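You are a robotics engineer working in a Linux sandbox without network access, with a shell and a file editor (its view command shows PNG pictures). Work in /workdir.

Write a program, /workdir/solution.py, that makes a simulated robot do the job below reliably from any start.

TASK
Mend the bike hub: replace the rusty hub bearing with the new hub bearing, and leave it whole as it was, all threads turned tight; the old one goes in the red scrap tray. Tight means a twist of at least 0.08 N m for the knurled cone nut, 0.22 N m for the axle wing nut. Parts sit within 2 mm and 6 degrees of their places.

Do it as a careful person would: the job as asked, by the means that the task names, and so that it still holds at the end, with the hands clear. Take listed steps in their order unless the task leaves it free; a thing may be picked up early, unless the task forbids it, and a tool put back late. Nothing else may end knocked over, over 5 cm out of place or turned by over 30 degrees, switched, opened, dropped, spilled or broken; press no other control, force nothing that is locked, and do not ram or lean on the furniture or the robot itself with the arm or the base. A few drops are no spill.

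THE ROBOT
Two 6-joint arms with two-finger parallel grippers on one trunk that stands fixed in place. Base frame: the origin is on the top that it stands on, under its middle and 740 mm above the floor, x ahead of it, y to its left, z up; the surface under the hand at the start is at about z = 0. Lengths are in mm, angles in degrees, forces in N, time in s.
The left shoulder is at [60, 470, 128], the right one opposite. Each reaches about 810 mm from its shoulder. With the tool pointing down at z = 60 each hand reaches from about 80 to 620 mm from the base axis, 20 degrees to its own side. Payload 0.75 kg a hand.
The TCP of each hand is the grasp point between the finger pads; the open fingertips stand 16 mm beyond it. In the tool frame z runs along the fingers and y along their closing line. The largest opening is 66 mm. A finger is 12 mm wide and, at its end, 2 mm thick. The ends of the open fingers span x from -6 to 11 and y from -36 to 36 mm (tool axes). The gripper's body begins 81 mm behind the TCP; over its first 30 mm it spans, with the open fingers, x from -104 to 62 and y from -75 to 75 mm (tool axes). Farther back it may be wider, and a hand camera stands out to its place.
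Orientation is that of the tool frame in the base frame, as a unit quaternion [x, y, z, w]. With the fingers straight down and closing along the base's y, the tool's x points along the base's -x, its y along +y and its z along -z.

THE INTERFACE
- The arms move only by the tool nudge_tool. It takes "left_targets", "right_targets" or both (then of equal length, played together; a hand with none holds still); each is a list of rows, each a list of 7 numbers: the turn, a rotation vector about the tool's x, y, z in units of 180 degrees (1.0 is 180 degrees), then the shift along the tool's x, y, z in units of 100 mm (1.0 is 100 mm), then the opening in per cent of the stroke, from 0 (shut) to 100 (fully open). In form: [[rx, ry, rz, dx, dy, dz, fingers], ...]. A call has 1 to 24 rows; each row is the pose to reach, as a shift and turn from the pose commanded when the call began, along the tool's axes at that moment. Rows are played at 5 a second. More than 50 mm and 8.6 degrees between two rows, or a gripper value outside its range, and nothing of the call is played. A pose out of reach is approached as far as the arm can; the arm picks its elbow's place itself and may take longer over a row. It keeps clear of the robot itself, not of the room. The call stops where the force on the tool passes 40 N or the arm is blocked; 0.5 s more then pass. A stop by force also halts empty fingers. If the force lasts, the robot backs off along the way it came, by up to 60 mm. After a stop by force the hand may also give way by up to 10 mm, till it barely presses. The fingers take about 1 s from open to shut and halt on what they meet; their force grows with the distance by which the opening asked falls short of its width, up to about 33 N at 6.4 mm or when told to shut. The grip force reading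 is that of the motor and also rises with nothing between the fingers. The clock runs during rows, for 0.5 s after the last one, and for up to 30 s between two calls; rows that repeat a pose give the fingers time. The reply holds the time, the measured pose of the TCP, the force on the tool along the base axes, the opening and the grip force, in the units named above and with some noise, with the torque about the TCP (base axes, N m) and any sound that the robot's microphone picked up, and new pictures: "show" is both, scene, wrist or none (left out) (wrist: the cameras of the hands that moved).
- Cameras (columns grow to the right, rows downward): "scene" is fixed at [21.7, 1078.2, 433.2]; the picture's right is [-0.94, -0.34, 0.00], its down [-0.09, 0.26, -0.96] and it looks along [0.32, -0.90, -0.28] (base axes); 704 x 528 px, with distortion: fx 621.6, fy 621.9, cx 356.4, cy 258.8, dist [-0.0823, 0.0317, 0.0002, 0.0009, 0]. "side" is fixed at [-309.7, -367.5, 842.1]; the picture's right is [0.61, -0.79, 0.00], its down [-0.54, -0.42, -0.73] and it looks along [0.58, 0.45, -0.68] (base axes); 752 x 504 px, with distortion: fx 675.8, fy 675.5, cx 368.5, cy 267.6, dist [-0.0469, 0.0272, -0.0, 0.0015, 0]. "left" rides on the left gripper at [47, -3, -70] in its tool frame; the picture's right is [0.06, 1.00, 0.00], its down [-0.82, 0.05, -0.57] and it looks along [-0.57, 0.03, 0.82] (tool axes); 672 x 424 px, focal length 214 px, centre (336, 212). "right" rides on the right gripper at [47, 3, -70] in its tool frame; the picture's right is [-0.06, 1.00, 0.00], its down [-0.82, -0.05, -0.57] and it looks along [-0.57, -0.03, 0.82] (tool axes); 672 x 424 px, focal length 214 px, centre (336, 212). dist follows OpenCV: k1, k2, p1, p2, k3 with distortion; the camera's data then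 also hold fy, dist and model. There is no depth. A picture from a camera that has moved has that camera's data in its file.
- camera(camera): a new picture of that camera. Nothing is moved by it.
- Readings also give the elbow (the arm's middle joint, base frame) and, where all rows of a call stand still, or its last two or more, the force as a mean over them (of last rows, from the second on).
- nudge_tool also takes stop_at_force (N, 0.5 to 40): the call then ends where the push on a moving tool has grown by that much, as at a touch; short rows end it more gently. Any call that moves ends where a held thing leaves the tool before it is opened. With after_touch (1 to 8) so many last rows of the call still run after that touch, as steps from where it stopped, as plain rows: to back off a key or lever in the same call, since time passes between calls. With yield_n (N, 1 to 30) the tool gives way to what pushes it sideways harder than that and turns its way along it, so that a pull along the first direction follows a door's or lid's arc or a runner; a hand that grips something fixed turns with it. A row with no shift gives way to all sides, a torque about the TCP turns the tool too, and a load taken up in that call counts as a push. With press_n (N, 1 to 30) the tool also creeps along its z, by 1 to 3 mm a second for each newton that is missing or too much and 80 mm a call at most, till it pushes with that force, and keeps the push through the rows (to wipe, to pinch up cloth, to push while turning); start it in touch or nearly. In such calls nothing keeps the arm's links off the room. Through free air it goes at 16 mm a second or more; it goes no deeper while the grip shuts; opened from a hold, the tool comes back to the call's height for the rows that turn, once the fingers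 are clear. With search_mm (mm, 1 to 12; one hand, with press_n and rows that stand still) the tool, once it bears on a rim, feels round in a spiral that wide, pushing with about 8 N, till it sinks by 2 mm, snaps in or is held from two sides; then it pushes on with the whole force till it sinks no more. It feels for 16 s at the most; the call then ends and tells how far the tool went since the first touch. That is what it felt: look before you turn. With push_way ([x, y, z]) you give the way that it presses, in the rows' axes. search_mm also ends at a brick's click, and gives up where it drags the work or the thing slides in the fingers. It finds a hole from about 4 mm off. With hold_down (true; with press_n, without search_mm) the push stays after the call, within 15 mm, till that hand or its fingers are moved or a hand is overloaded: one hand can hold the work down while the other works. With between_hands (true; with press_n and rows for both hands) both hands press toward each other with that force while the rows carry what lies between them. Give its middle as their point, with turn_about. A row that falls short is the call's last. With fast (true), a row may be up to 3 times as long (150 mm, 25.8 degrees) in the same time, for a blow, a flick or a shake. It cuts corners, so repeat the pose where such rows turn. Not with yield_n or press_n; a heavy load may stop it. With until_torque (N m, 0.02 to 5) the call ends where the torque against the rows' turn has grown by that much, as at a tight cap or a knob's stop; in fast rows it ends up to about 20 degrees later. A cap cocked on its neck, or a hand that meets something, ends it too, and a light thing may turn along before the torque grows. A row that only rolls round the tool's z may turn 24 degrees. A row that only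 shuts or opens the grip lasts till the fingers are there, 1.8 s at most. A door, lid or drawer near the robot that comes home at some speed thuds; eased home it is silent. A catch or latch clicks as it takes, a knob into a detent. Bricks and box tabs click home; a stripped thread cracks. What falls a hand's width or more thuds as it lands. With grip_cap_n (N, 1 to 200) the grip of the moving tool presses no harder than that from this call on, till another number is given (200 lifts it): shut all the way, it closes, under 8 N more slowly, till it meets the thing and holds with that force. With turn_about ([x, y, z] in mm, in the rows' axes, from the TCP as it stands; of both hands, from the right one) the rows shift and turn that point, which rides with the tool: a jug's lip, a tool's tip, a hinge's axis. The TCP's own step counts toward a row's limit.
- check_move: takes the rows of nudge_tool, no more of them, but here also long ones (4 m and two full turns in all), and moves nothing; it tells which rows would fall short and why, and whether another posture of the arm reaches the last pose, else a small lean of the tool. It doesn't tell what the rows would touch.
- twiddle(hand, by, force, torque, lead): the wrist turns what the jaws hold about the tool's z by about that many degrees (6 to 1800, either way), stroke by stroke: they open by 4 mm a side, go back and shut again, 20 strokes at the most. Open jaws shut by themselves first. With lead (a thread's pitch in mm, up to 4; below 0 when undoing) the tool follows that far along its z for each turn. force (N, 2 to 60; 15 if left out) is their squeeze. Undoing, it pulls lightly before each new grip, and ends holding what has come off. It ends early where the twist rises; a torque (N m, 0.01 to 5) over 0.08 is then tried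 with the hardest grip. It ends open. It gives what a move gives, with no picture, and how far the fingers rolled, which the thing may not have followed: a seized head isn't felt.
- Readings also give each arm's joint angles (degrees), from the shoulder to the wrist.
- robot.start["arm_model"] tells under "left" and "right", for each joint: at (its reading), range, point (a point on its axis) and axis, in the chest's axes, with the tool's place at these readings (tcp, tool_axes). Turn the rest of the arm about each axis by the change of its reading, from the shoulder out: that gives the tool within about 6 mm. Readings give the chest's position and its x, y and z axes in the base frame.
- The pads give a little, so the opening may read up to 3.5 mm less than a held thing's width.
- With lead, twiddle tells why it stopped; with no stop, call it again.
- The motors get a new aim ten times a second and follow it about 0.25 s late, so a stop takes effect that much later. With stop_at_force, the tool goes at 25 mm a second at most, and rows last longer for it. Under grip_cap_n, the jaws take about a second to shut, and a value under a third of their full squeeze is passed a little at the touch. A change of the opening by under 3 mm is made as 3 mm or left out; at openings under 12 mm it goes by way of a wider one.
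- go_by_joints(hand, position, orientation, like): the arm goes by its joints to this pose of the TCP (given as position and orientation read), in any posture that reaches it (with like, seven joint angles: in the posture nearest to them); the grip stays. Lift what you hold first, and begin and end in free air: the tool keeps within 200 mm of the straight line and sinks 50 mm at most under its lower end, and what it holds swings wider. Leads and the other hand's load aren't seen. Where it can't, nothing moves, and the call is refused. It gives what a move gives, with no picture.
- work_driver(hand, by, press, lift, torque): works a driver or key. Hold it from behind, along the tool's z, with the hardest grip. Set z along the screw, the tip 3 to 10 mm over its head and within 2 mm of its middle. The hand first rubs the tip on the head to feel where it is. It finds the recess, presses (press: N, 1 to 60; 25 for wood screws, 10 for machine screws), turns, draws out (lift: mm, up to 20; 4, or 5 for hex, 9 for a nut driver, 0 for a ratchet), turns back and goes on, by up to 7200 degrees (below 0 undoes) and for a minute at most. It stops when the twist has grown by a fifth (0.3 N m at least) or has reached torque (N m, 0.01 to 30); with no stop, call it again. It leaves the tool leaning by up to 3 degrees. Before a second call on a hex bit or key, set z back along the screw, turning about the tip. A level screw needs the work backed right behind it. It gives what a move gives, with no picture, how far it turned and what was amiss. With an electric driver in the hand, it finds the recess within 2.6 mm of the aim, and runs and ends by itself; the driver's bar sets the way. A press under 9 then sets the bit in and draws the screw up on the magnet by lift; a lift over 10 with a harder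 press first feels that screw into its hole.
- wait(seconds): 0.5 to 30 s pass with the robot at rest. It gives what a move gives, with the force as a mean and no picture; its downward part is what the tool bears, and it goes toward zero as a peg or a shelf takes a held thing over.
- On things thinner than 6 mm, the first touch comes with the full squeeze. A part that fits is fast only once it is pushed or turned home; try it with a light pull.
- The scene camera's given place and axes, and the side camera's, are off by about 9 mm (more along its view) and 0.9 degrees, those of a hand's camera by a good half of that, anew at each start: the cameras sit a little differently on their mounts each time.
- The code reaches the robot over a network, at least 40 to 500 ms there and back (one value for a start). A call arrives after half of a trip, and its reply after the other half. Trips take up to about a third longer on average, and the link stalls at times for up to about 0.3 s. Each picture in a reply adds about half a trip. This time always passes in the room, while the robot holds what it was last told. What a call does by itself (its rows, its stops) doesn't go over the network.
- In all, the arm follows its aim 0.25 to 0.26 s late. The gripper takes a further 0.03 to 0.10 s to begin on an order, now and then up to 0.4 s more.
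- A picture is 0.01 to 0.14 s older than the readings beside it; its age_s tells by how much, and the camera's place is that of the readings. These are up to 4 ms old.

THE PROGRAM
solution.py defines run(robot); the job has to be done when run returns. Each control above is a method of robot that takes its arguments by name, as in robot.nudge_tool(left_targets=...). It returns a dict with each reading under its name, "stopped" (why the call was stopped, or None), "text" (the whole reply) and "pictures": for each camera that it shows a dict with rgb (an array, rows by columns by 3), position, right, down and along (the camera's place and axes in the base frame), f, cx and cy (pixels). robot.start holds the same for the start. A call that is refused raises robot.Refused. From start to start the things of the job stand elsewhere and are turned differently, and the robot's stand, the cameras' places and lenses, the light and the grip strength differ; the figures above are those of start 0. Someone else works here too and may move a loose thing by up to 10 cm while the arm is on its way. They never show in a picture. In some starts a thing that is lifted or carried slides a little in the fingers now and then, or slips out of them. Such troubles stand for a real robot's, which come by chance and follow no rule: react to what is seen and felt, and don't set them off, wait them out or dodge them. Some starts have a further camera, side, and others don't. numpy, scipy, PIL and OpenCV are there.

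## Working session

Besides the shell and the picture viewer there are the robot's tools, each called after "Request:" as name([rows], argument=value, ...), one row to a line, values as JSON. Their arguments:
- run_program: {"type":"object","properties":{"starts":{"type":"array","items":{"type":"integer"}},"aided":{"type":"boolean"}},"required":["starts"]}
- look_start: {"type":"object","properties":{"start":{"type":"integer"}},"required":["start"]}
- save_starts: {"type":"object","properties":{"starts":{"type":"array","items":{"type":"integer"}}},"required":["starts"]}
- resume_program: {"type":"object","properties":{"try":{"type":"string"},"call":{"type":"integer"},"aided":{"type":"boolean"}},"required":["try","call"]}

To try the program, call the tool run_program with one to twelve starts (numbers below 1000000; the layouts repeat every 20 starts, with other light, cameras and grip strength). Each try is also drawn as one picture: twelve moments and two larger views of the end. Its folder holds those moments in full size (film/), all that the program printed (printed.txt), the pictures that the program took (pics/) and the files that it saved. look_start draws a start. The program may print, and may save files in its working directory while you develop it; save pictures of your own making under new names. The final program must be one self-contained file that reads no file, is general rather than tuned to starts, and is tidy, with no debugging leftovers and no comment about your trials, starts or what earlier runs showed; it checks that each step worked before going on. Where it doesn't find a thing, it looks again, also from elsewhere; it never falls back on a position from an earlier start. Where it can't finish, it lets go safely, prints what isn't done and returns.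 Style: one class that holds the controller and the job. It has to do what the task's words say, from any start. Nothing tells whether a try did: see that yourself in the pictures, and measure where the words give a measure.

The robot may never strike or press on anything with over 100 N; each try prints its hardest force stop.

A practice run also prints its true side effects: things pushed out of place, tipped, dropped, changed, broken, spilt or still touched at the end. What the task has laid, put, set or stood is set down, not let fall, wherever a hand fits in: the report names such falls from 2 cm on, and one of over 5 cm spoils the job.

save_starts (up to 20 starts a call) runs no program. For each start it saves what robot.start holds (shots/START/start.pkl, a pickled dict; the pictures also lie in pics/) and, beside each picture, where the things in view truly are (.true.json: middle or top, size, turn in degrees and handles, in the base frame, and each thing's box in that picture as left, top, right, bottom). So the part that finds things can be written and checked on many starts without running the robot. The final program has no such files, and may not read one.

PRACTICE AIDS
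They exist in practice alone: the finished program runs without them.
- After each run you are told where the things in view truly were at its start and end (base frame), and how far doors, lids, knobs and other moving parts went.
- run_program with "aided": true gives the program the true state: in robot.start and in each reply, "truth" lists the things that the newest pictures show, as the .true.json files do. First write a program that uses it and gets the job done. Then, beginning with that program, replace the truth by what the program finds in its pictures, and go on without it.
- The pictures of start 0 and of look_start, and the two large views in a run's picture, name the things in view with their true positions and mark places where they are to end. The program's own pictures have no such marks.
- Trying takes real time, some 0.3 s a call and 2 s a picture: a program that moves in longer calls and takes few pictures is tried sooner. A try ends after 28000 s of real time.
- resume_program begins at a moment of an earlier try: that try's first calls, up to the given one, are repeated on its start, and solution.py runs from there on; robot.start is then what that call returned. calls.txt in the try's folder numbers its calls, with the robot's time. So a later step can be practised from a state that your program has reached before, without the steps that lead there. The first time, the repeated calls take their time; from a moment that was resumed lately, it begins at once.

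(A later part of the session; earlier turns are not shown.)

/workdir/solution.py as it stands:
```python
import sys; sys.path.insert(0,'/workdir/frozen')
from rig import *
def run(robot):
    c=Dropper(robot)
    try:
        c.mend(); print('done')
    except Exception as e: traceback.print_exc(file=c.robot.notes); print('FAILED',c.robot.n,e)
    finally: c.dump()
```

```bash
cd /workdir && sed -n 1600,1993p dev/job.py
```

```text
        self.close_in(name, way)
        self.grip(name, self.on_axle(name))

    def take_off(self, name):
        """Takes the top part off the axle. A bearing creeps out of the fingers, so it is gripped anew on its way."""
        self.take_hold(name)
        for stop in (90, 122) if name in BEARINGS else ():
            if self.stack[name] < stop - 12:
                self.held = name
                self.twist_up(stop)
                self.let_go(PARTS[name].opening)
                self.rise(30)
                height = self.see_on_axle(self.look(), name, stop - 16, stop + 8)
                if height is None:
                    raise RuntimeError(f"the {PARTS[name].label} has not come up")
                self.stack[name] = height
                self.take_hold(name)
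        if PARTS[name].pitch:
            self.unscrew(name)
        self.held = name
        del self.stack[name]
        self.draw_off()

    def twist_up(self, goal):
        """Works a tight bearing up its journal, twisting it to and fro so that a light pull will do."""
        start, foot, height, climb = self.tool, upright(*self.axle), 9.0, 8.0
        self.aimed = self.joints.copy()
        for _ in range(40):
            if self.held_height > goal - 3:
                return
            climb = min(climb, goal - self.held_height)
            path = [self.aimed]
            for step in range(1, 17):
                turn = SWING * (0, 0.5, 1, 0.5, 0, -0.5, -1, -0.5)[step % 8]
                path += self.line(foot @ upright(z=height + climb * step / 16, turn=turn) @ inverse(foot) @ start, path[-1])[-1:]
            self.follow(path[1:], free=False)
            self.check_grip()
            pull, risen = -self.reply["left_wrist_force"][2], self.tool[2, 3] - start[2, 3]
            self.note("twist", risen, height + climb, climb, self.reply["left_wrist_force"])
            height = min(height + climb, risen + 14)
            climb = np.clip(climb * (1.5 if pull < 11 else 0.7 if pull > 16 else 1), 4, 24)
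        raise RuntimeError(f"the {PARTS[self.held].label} is stuck")

    def draw_off(self):
        """Draws the held part up the axle and off."""
        if self.held in BEARINGS:
            self.twist_up(JOURNAL_TOP + 6)
        self.aimed = self.joints.copy()
        self.go(pose((*self.axle, AXLE_TIP + 25) - self.tool[:3, :3] @ self.grasp[:3, 3], self.tool[:3, :3]), 8, free=False)
        self.note("lifted", self.held_height, self.reply["left_wrist_force"], self.gap)
        self.see_hub(self.check_load())

    def over_axle(self, height, turn):
        """The tool's pose that holds the part on the axle's line; a nut is held with the tool upright."""
        target = self.holding_poses((*self.axle, height), [turn])[0]
        if PARTS[self.held].pitch:
            level = hand_turn(self.outward(self.axle) + ROLL_END - 2)
            return pose((*self.axle, height) - level @ self.grasp[:3, 3], level)
        return target

    @property
    def off_axle(self):
        return (self.tool @ self.grasp)[:2, 3] - self.axle

    @property
    def clear_of_axle(self):
        return np.linalg.norm(self.off_axle) > 10 or self.held_height > AXLE_TIP + 5

    def fit_to_mount(self):
        """Whether the grip lets the held part go on the axle."""
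        this = PARTS[self.held]
        depth = this.tip - (apply(inverse(self.grasp), [(-2, 0, 16), (8, 0, 16)]))[:, 2].min()
        centred = np.hypot(*self.grasp[:2, 3]) < 2.5 and self.slant < 5
        return depth > -4.5 and (centred if this.pitch else self.slant < (50 if self.held == "new" else 25))

    def aim(self, height, turn):
        """Brings the held part to a height on the axle's line, checked by sight."""
        self.go(self.over_axle(height + 2, turn), 8)
        self.settle(self.over_axle(height + 2, turn), 1.5, 2.5, 2)
        view = self.check_load()
        if not (view.sure and self.fit_to_mount()):
            raise RuntimeError(f"the {PARTS[self.held].label} has shifted in the fingers")
        self.see_hub(view)
        self.settle(self.over_axle(height, turn), 0.7, 2, 4)
        self.note("aimed", self.off_axle, self.held_height, tilt_of(self.tool @ self.grasp))

    def feel_down(self, shoulder, height, turn, patience=8):
        """Lowers the held part past a shoulder to a height in short steps, steering it back to the axle's line.

        If it stays blocked, it is lifted and tried a little aside, in a spiral, as long as its patience lasts.
        """
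        stalls = tries = 0
        for _ in range(12 + 4 * patience):
            ring_step = max(tries - 1, 0) if patience else self.failures
            aside = polar(0.8 * np.sqrt(ring_step), 137.5 * ring_step + 50 * self.failures, 0)
            twist = turn + (4 + 2 * self.failures) * np.sin(2 * ring_step)
            if stalls > 1 and patience:
                lifted, stalls = pose(aside) @ self.over_axle(self.held_height + 2.5, twist), 0
                self.go(lifted, 4, free=False)
                self.settle(lifted, 0.6, 1.5, 3)
            before, self.aimed = self.held_height, self.joints.copy()
            steer = aside + (aside - [*self.off_axle, 0]) * (1.0 if stalls else 0.2)
            self.go(pose(steer) @ self.over_axle(before - 3.5, twist), 4, free=False)
            self.note("feel", self.off_axle, self.held_height, self.reply["left_wrist_force"], self.gap, tries)
            self.check_grip()
            if self.held_height < height:
                return True
            touching = self.held_height < shoulder + 1.5 or self.reply["left_wrist_force"][2] > 7
            if not touching:
                self.learn_lag()
            stalls = stalls + 1 if touching and before - self.held_height < 0.8 else 0
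            tries += stalls > 1 and (patience > 0 or np.linalg.norm(self.off_axle - aside[:2]) < 0.8)
            if tries > patience:
                break
        return False

    def lower(self, height, turn, pace=4.0):
        """Lowers the held part along the axle toward a height."""
        self.go(self.over_axle(height, turn), pace, free=False)
        self.note("lower", height, self.off_axle, self.held_height, self.reply["left_wrist_force"], self.gap)
        if self.held == "shell":
            self.stack["new"] = np.clip(self.held_height - 2, PARTS["new"].seat, self.stack["new"])
        self.check_grip()

    def enter(self, turn):
        """Brings the held part onto the axle, past each shoulder that could catch it."""
        this = PARTS[self.held]
        self.travel(self.over_axle(AXLE_TIP + 24, turn))
        self.see_hub(self.check_load())
        for shoulder in this.shoulders:
            self.aim(shoulder + 3, turn)
            if shoulder - 4 < this.entry:
                self.feel_down(shoulder, this.entry - 1, turn, 0)
            elif not self.feel_down(shoulder, shoulder - 4, turn):
                raise RuntimeError(f"the {this.label} does not go on")

    def choose_turn(self):
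        """The turn in which the held part goes on. Shell and sprocket have to mesh, if possible as they first stood."""
        name, turns, costs = self.held, np.arange(0, 360, 15), None
        if name in ("shell", "sprocket"):
            turns = (self.first_turns["sprocket"] if name == "shell" else self.turns["shell"]) + np.arange(0, 360, 120)
            costs = 8 * (np.abs(wrap(turns - self.first_turns[name])) > 60) * (self.failures < 2)
        target, _ = self.roomiest(self.holding_poses((*self.axle, max(PARTS[name].seat, 100)), turns),
                                  PARTS[name].opening, self.room_map(["hub"]), costs)
        if target is None:
            raise RuntimeError("the axle is out of reach")
        return turn_of(target @ self.grasp)

    def slide_on(self):
        """Slides the held part down the axle; the shell drives the bearing home before it."""
        name, this, turn = self.held, PARTS[self.held], self.choose_turn()
        rest = this.rest
        self.enter(turn)
        if name == "shell":
            self.lower(rest + 4, turn, 5)
            aim = rest - 6
            while aim > rest - 42:
                before = self.held_height
                self.lower(aim, turn)
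                push = self.reply["left_wrist_force"][2]
                if (self.held_height < rest + 2 and before - self.held_height < 1 and push > 20) or push > 33:
                    break
                aim -= np.clip((35 - push) / 4, 1.5, 4)
        else:
            self.lower(rest - 4, turn, 5)
        height = self.held_height
        if height > rest + 3.5:
            raise RuntimeError(f"the {this.label} does not go all the way down")
        self.stack[name], self.turns[name] = rest, turn
        if name == "shell":
            self.stack["new"] = PARTS["new"].seat
        self.let_go(this.opening)

    def start_thread(self):
        """Sets the held nut on its thread and turns it till it is fast."""
        name, this = self.held, PARTS[self.held]
        self.enter(0)
        if self.held_height > this.entry + 2.5:
            raise RuntimeError(f"the {this.label} does not go on")
        angle = self.joints[5] + ROLL_END
        self.roll(-angle, -this.pitch * angle / 360, until_torque=0.25)
        self.note("started", (self.tool @ self.grasp)[:3, 3] - [*self.axle, 0], self.joints[5], self.reply["left_moment"][2], self.reply["left_wrist_force"], self.reply["stopped"])
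        if self.pulls_free(name):
            raise RuntimeError(f"the thread of the {this.label} did not take")
        self.stack[name], self.turns[name] = this.entry - this.pitch * angle / 360, turn_of(self.tool @ self.grasp)
        self.regrip(name, this.stroke)

    def twist(self):
        """The twist on the nut, less the wrist's own friction."""
        return self.reply["left_moment"][2] - self.idle_twist

    def wrench(self, name):
        """Turns on in small steps; tells whether the nut resists with the twist asked for."""
        twists = []
        while self.joints[5] > -ROLL_END - 6 and len(twists) < 36:
            self.roll(-2.5)
            twists.append(self.twist())
            self.note("wrench", self.joints[5], self.order[5] - self.joints[5], twists[-1], self.tool[:3, 3] - [*self.axle, 0], self.gap)
            if len(twists) > 1 and min(twists[-2:]) > PARTS[name].twist:
                return True
            if len(twists) > 7 and max(twists[-6:]) < 0.06:
                return False
        return len(twists) == 36 and np.median(twists[-20:]) > 0.65 * PARTS[name].twist

    def screw_down(self, name):
        """Runs the gripped nut down its thread, slowly over the last turn, and tightens it."""
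        this, idle = PARTS[name], []
        for _ in range(int(14 * 360 / this.stroke)):
            start = self.joints[5]
            angle = min(this.stroke, start + ROLL_END)
            near = self.stack[name] - this.pitch * angle / 360 < this.seat + 0.5 * this.pitch
            ran = self.roll(-angle, -this.pitch * angle / 360, 4 if near else 22.5, until_torque=0.1 if near else 0.25)
            self.stack[name] = max(self.stack[name] + this.pitch * (self.joints[5] - start) / 360, this.seat)
            self.note("screw", self.stack[name], self.tool[:3, 3] - [*self.axle, 0], self.joints[5], self.reply["left_moment"][2], self.reply["left_wrist_force"], self.gap, ran)
            if ran and not near:
                idle.append(self.reply["left_moment"][2])
                self.idle_twist = np.clip(np.median(idle), 0.03, 0.15)
            centred = np.linalg.norm(self.tool[:2, 3] - self.axle) < 4
            if centred and (not ran or self.twist() > 0.12) and self.wrench(name):
                self.tight.add(name)
                self.let_go(this.opening)
                return
            back = (ROLL_END + 3 - self.joints[5]) // this.grips[1] * this.grips[1]
            self.regrip(name, min(back, this.stroke))
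        raise RuntimeError(f"the {this.label} does not get tight")

    def check_seat(self, name):
        """Backs off and makes sure that the part sits where it should."""
        rest = PARTS[name].rest
        self.rise(35)
        view = self.look()
        self.see_hub(view)
        height = self.see_on_axle(view, name, rest - 2, rest + 14)
        self.note("seat", name, height)
        if height is None or height > rest + 3:
            raise RuntimeError(f"the {PARTS[name].label} is not in its place")
        self.stack[name] = rest

    # ------------------------------------------------------------ the job

    def look_at_hub(self, side, tilt, back, height):
        heading = self.outward(self.axle) + side
        self.travel(pose(polar(-back, heading, height) + [*self.axle, 0], hand_turn(heading, tilt)), 66)
        return self.look()

    def survey(self):
        """Finds the hub, calibrates the arm round it and maps the table."""
        self.see_fingers(self.last_view(), 15)
        self.clear_right_hand()
        views, seen = [self.find_hub()], 0
        for side, tilt, back, height in ((100, 0, 0, 300), (70, 25, 55, 205), (0, 25, 55, 200), (-70, 25, 55, 200), (-110, 0, 0, 300)):
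            views.append(self.look_at_hub(side, tilt, back, height))
            self.see_fingers(views[-1])
            seen += self.see_hub(views[-1], 14)
        if seen < 3:
            raise RuntimeError("the hub could not be measured")
        self.spot_tray(views)
        self.map_heights(views)
        self.first_views, self.fixed_rooms = views, None
        if not any(self.see_standing(views, "new", place, 0.7) for _, place in self.spot_part(views, "new")):
            self.find_part("new", self.axle)
        self.clear_map(self.loose["new"][:2, 3], 26)
        self.raise_overhangs()
        self.fixed_rooms = self.room_map(["hub", "new"])

    def remove(self, name):
        if name == "old":
            self.find_tray()
        if name in self.stack:
            self.take_off(name)
        elif not self.held:
            self.pick_up(name)
        if name == "old":
            self.lay_in_tray()
        else:
            self.park()

    def measure_shell(self):
        """Measures anew, from three sides, how the shell on the axle is turned."""
        turns, seat = [self.turns["shell"]], PARTS["shell"].seat
        for side in (-80, 0, 80):
            self.turns.pop("shell", None)
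            if self.see_on_axle(self.look_at_hub(side, 0, 0, 195), "shell", seat, seat) is not None:
                turns.append(self.turns["shell"])
            self.turns["shell"] = min(turns[::-1], key=lambda turn: np.abs(wrap(np.subtract(turns, turn), 120)).sum())

    def install(self, name):
        this = PARTS[name]
        if name in self.stack and self.stack[name] > max(this.entry, this.rest) + 3:
            self.take_off(name)
        if name == "sprocket" and name not in self.stack and self.failures % 2:
            if self.held:
                self.park()
            self.measure_shell()
        if name not in self.stack:
            sure = self.check_load().sure if self.held else self.pick_up(name)
            if not (sure and self.fit_to_mount()):
                self.park()
                if not (self.pick_up(name) and self.fit_to_mount()):
                    raise RuntimeError(f"the {this.label} is not held as it should be")
            if this.pitch:
                self.start_thread()
            else:
                self.slide_on()
        elif this.pitch and name not in self.tight:
            self.take_hold(name, -1)
        if this.pitch and name not in self.tight:
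            self.screw_down(name)
        self.check_seat(name)

    def locate(self, name, near):
        """Finds a lost part, on the axle or anywhere else."""
        self.stack.pop(name, None)
        self.loose.pop(name, None)
        for side in (0, 70) if np.linalg.norm(near - self.axle) < 60 else ():
            view = self.look_at_hub(side, 25, 55, 215)
            self.see_hub(view, 4)
            height = self.see_on_axle(view, name, PARTS[name].seat, AXLE_TIP)
            if height is not None:
                self.stack[name] = max(height, PARTS[name].seat)
                return
        self.find_part(name, near)
        frame = self.loose[name]
        if lean_of(frame) < 0.1 and np.linalg.norm(frame[:2, 3] - self.axle) < 4:
            self.stack[name], self.turns[name] = max(frame[2, 3], PARTS[name].seat), turn_of(self.loose.pop(name))

    def recover(self, name):
        """After a failed step: gets the hand clear and finds out where the part is."""
        if self.held and self.gripped:
            if self.clear_of_axle:
                return self.rise(30)
            on_journal = name in BEARINGS and self.held_height < JOURNAL_TOP - 4
            if not on_journal and (not PARTS[name].pitch or self.pulls_free(name)):
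                return self.draw_off()
        if self.held or self.gap < self.opening - 4 or not self.opening:
            self.last_place = self.tool[:2, 3]
        elif name in self.loose or name in self.stack:
            self.last_place = self.loose[name][:2, 3] if name in self.loose else self.axle
        if name in self.loose:
            self.doubted.append(self.loose[name][:2, 3])
        self.let_go(PARTS[name].opening if self.gap > 3 else 20)
        self.rise(40)
        self.locate(name, self.last_place)

    def discard(self, name):
        """Makes sure that the rusty bearing is still in the tray, and puts it there again if not."""
        self.find_tray()
        view = self.look_down_on(self.tray[:2, 3], height=150) if name in self.loose and self.in_tray(name) else None
        if not (view and self.see_loose(view, name, 12, 0.45)):
            self.find_part(name, self.tray[:2, 3])
        if not self.in_tray(name):
            self.remove(name)

    def attempt(self, step, name):
        """Does a step; after a failure it sorts things out and tries again."""
        self.doubted = []
        for self.failures in range(8):
            try:
                if self.failures and name:
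                    self.recover(name)
                return step(name) if name else step()
            except (RuntimeError, self.robot.Refused) as trouble:
                self.note("TROUBLE", name, trouble)
                if self.failures == 7:
                    raise

    def back_off(self):
        """Leaves the hand empty and clear of the work, as far as that can be done."""
        carrying = self.held and self.gripped and self.clear_of_axle
        for step in [self.park] * bool(carrying) + [lambda: self.let_go(50), lambda: self.rise(70)]:
            try:
                step()
            except (RuntimeError, self.robot.Refused) as trouble:
                print(f"While backing off: {trouble}.")

    def mend(self):
        """Works through the steps. A rusty bearing that is lost on its way to the tray does not hold up the rest."""
        while self.steps:
            step, name = self.steps[0]
            try:
                self.attempt(getattr(self, step), name)
            except (RuntimeError, self.robot.Refused) as trouble:
                self.back_off()
                if (step, name) != ("remove", "old") or name in self.stack:
                    undone = [f"{step} the {PARTS[name].label if name else 'table'}" for step, name in self.steps]
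                    print(f"Gave up, as {trouble}. Not done: {', '.join(undone)}.")
                    return
            self.steps.pop(0)
        self.back_off()
        print("The hub is mended, both nuts are tight and the rusty bearing is in the tray.")


def run(robot):
    HubMender(robot).mend()
```

```bash
cd /workdir && cat tmp/ed.py && cp dev/job.py tmp/job_before_wrap.py && awk 'length>120 && $0 !~ /self.note\(/ {print NR": "$0}' dev/job.py; cat freeze.sh; ls dev
```

```text
class Ed:
    def __init__(s,p='/workdir/dev/job.py'): s.p=p; s.s=open(p).read()
    def rep(s,a,b):
        assert s.s.count(a)==1,(s.s.count(a),a); s.s=s.s.replace(a,b)
    def between(s,a,b,new):
        assert s.s.count(a)==1,(s.s.count(a),a); i=s.s.index(a); j=s.s.index(b,i+len(a)); s.s=s.s[:i]+new+s.s[j:]
    def __enter__(s): return s
    def __exit__(s,t,*a):
        if t is None: open(s.p,'w').write(s.s)
125:     return polar(np.tile([root, tip, tip, root], count), (np.repeat(np.arange(count), 4) + share) * 360 / count, 0)[:, :2]
237:     for z, back, front, thick in ((16, -3, 9, 3), (2, -8, 11, 9), (-12, -13, 14, 15), (-30, -21, 18, 24), (-48, -29, 22, 34)):
267: WING_LUMPS = [np.array([(x * side, y, z) for x, z in ((5, 8.3), (17.85, 19), (23, 12.9), (8, 0.4)) for y in (-2.2, 2.2)])
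283:                  turn_steps=(), leans=(0, 90), girth=figures["radius"], two_faced=False, winged=False, dark=False, pitch=0.0, entry=0.0, middle=UP * figures["height"] / 2)
295:                tip=63.2, width=33.2, opening=50, grips=(30, 60), pinch=(6.5, 0, 53), leans=(0, 90, 180), paint=("grey", 10, 72),
297:     sprocket=part(label="sprocket", seat=117, shoulders=(129,), radius=34.5, height=12, bore=17, leans=(0, 180), dark=True,
299:                   shape=SPROCKET + LUGS, plain=[solid(ring(34.5), 0, 3.5, bore=17.13), solid(ring(21.8), 3.5, 12, bore=17.13)],
301:     cone=part(label="cone nut", seat=129, shoulders=(AXLE_TIP, 138), radius=19.7, height=15, bore=5.1, leans=(0, 111, 180),
308:     wing=part(label="wing nut", seat=156, radius=23, girth=11, height=19, bore=4.1, leans=(0, 98, 120, 180), winged=True,
326:     column, row = np.moveaxis(np.clip(project(view, points) + 0.5, 0, np.array(mask.shape[::-1]) - 1).astype(int), -1, 0)
446:     body = silhouette(outlines, corner, size) * (1 - silhouette(ends[:1], corner, size) * silhouette(ends[1:], corner, size))
458:             for heading in np.linspace(0, 360, int(360 / step * max(np.sin(np.radians(lean)), this.winged)) + 1, endpoint=False)]
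464:         return [turn @ rot([0, np.radians(tip), 0]) for turn in turns_at(this, range(0, 181, 30), 30) for tip in (0, -30, 30)]
483: OFFSET, SAG, MOUNT, BASE, HUB, LOCAL = (slice(*ends) for ends in ((0, 6), (6, 12), (12, 18), (18, 24), (24, 27), (27, 33)))
489: MAP_CELLS = (lattice(np.arange(MAP_SIZE[0]), np.arange(MAP_SIZE[1])) * MAP_STEP[:2] + MAP_START[:2]).reshape(*MAP_SIZE[:2], 2)
823:         corners = np.array([(8, 1.3, 16), (7.5, 0, 16), (-1.9, 0, 16), (-27, 7, -55), (-27, 40, -55), (19, 27, -40), (17, 5, -40)])
845:         slopes = np.stack([step_of(inverse(frame) @ placed(self.state + d)) * 1e3 for d in np.eye(len(SPREAD)) * 1e-3], 1)
889:         return sample(view, view.colours[colour] | view.colours["glare"], points).sum() / max(sample(view, view.clear, points).sum(), 6)
908:         return share * (self.painted(view, name, seen) > 0.4), frame if leaning else upright(*frame[:3, 3], turn_of(frame))
926:                                   (1, 1, 2, 0.3, 0.3), [(AXLE, self.in_camera(view, self.hub_frame()))], TRUST * (name in self.turns))
942:             frames = [inverse(camera) @ pad @ nudge([0, 0, 0, 0, lean, 0]) @ inverse(pad) @ self.first_grasp for lean in around(24, 4)]
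945:             further, _, better = fit_edges(view, outline, slid, np.diag(np.square([1.5, 1.5, 1.5, 1.5, 1.5, spin_spread])))
980:         plate = best_placing(view, self.outline(view, FOOT, screens), [top @ upright(turn=turn) for turn in around(90, 5)],
1014:         weight = np.where(colours["table"] | colours["worn"], np.interp(colours["light"], (-1.5, -1, -0.3), (1, 0, -1)), weight)
1041:         open_ground = (ndimage.minimum_filter(self.heights, 5) < 48) & (np.linalg.norm(MAP_CELLS - self.pivots[0][:2], axis=2) < REACH)
1068:         seen = [(view, self.evidence(view, name), self.in_camera(view)) for view in views if self.in_sight(view, name, middle)]
1071:             fits = [[place_silhouette(view, evidence, this, camera @ pose(middle - turn @ this.middle, turn), blur, reach)
1076:                 ray = unit(camera[:3, :3].T @ [*((project(view, apply(camera, middle)) + shift - view.centre) / view.f), 1])
1098:             score, frame = self.fit_silhouette(views, name, place, turns, reach, np.eye(3) if lean is None else [UP] * (len(turns) > 1))
1130:             if np.linalg.norm(middle - self.pivots[0]) < REACH and all(np.linalg.norm(middle - other) > 12 for _, other in spots):
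1148:             targets = [pose(place + UP * 12 - turn[:, 2] * (far + PARTS[name].height / 2), turn) for turn, far in zip(turns, choices[:, 2])]
1151:             target, _ = self.roomiest(targets, 66, rooms, np.abs(choices - (0, 15, 0)) @ (0.05, 0.3, 0.2) + 40 * screened, least=8)
1209:         red, table = (np.any([sample(view, view.colours[colour], apply(self.in_camera(view), points)) for view in views], 0)
1230:                 self.heights[open_cells] = np.where(sample(view, bare, apply(self.in_camera(view), points)), height, self.heights[open_cells])
1308:         return [self.grip_pose(name, np.eye(4), heading, tilt, tip) for heading in range(first, first + 360, step) for tilt in tilts]
1324:             grips += [SimpleNamespace(kind="turning", tool=pose(UP * height, hand_turn(heading, tilt)) @ pose((-2.5, offset, -11)),
1329:             grip.cost += 0.25 * slant + 2 * max(slant - 46, 0) + 4 * (grip.tool[2, 0] > 0.01) + 12 * (slant > 3 and this.pitch > 0)
1335:                 grips.append(SimpleNamespace(kind="rough", tool=tool, width=5, opening=min(span + 12, 66), cost=0.25 * abs(tilt)))
1340:         rooms = self.room_map([name] + ["tray"] * bool(self.over_tray(frame[:3, 3])) + ["hub"] * bool(frame[2, 3] > 110))
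1344:             target, room = self.roomiest(targets, [grip.opening for grip in chosen], rooms, [grip.cost for grip in chosen], least=least)
1386:                 target, clear = self.roomiest([pose(spots[index]) @ frame for frame in stance], PARTS[self.held].opening, rooms)
1422:         """Looks, and makes sure that the part is still in the fingers. The view tells whether its seat there is known."""
1425:         view.sure = abs(self.width - PARTS[self.held].width) < 4.5 and self.slant < 50 and self.see_held(view, self.held)
1439:             return (self.loose[name] if this.grips[1] > 15 else pose(self.loose[name][:3, 3], first[:3, :3])) @ grip.tool
1449:         self.grip(name, self.footing(name) if grip.kind == "rough" else self.loose[name], None if stands else grip.width)
1485:             if self.see_loose(self.set_down(min(choices, key=lambda frame: np.abs(miss_of(frame, target)[3:]).sum())), name, 6, 0.7):
1516:         if sample(view, view.colours["table"], floor).mean() > 0.1 or not sample(view, view.colours["red"], floor).any():
1537:             best, room = self.roomiest(targets, this.opening, self.room_map(["hub"]), [-0.4 * tilt_of(t) for t in targets], moves)
1634:                 path += self.line(foot @ upright(z=height + climb * step / 16, turn=turn) @ inverse(foot) @ start, path[-1])[-1:]
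1648:         self.go(pose((*self.axle, AXLE_TIP + 25) - self.tool[:3, :3] @ self.grasp[:3, 3], self.tool[:3, :3]), 8, free=False)
1850:         for side, tilt, back, height in ((100, 0, 0, 300), (70, 25, 55, 205), (0, 25, 55, 200), (-70, 25, 55, 200), (-110, 0, 0, 300)):
#!/bin/bash
mkdir -p /workdir/frozen; cp /workdir/dev/job.py /workdir/dev/rig.py /workdir/frozen/
cat > /workdir/solution.py <<'PY'
import sys; sys.path.insert(0,'/workdir/frozen')
from rig import *
def run(robot):
    c=CLS(robot)
    try:
        c.mend(); print('done')
    except Exception as e: traceback.print_exc(file=c.robot.notes); print('FAILED',c.robot.n,e)
    finally: c.dump()
PY
sed -i "s/CLS/${1:-Dev}/" /workdir/solution.py
__pycache__
arm.py
ba.py
ba2.py
core.py
ctl.py
exp.py
harness.py
job.py
job_v5.py
model0.py
rig.py
shapes.py
vis.py
```

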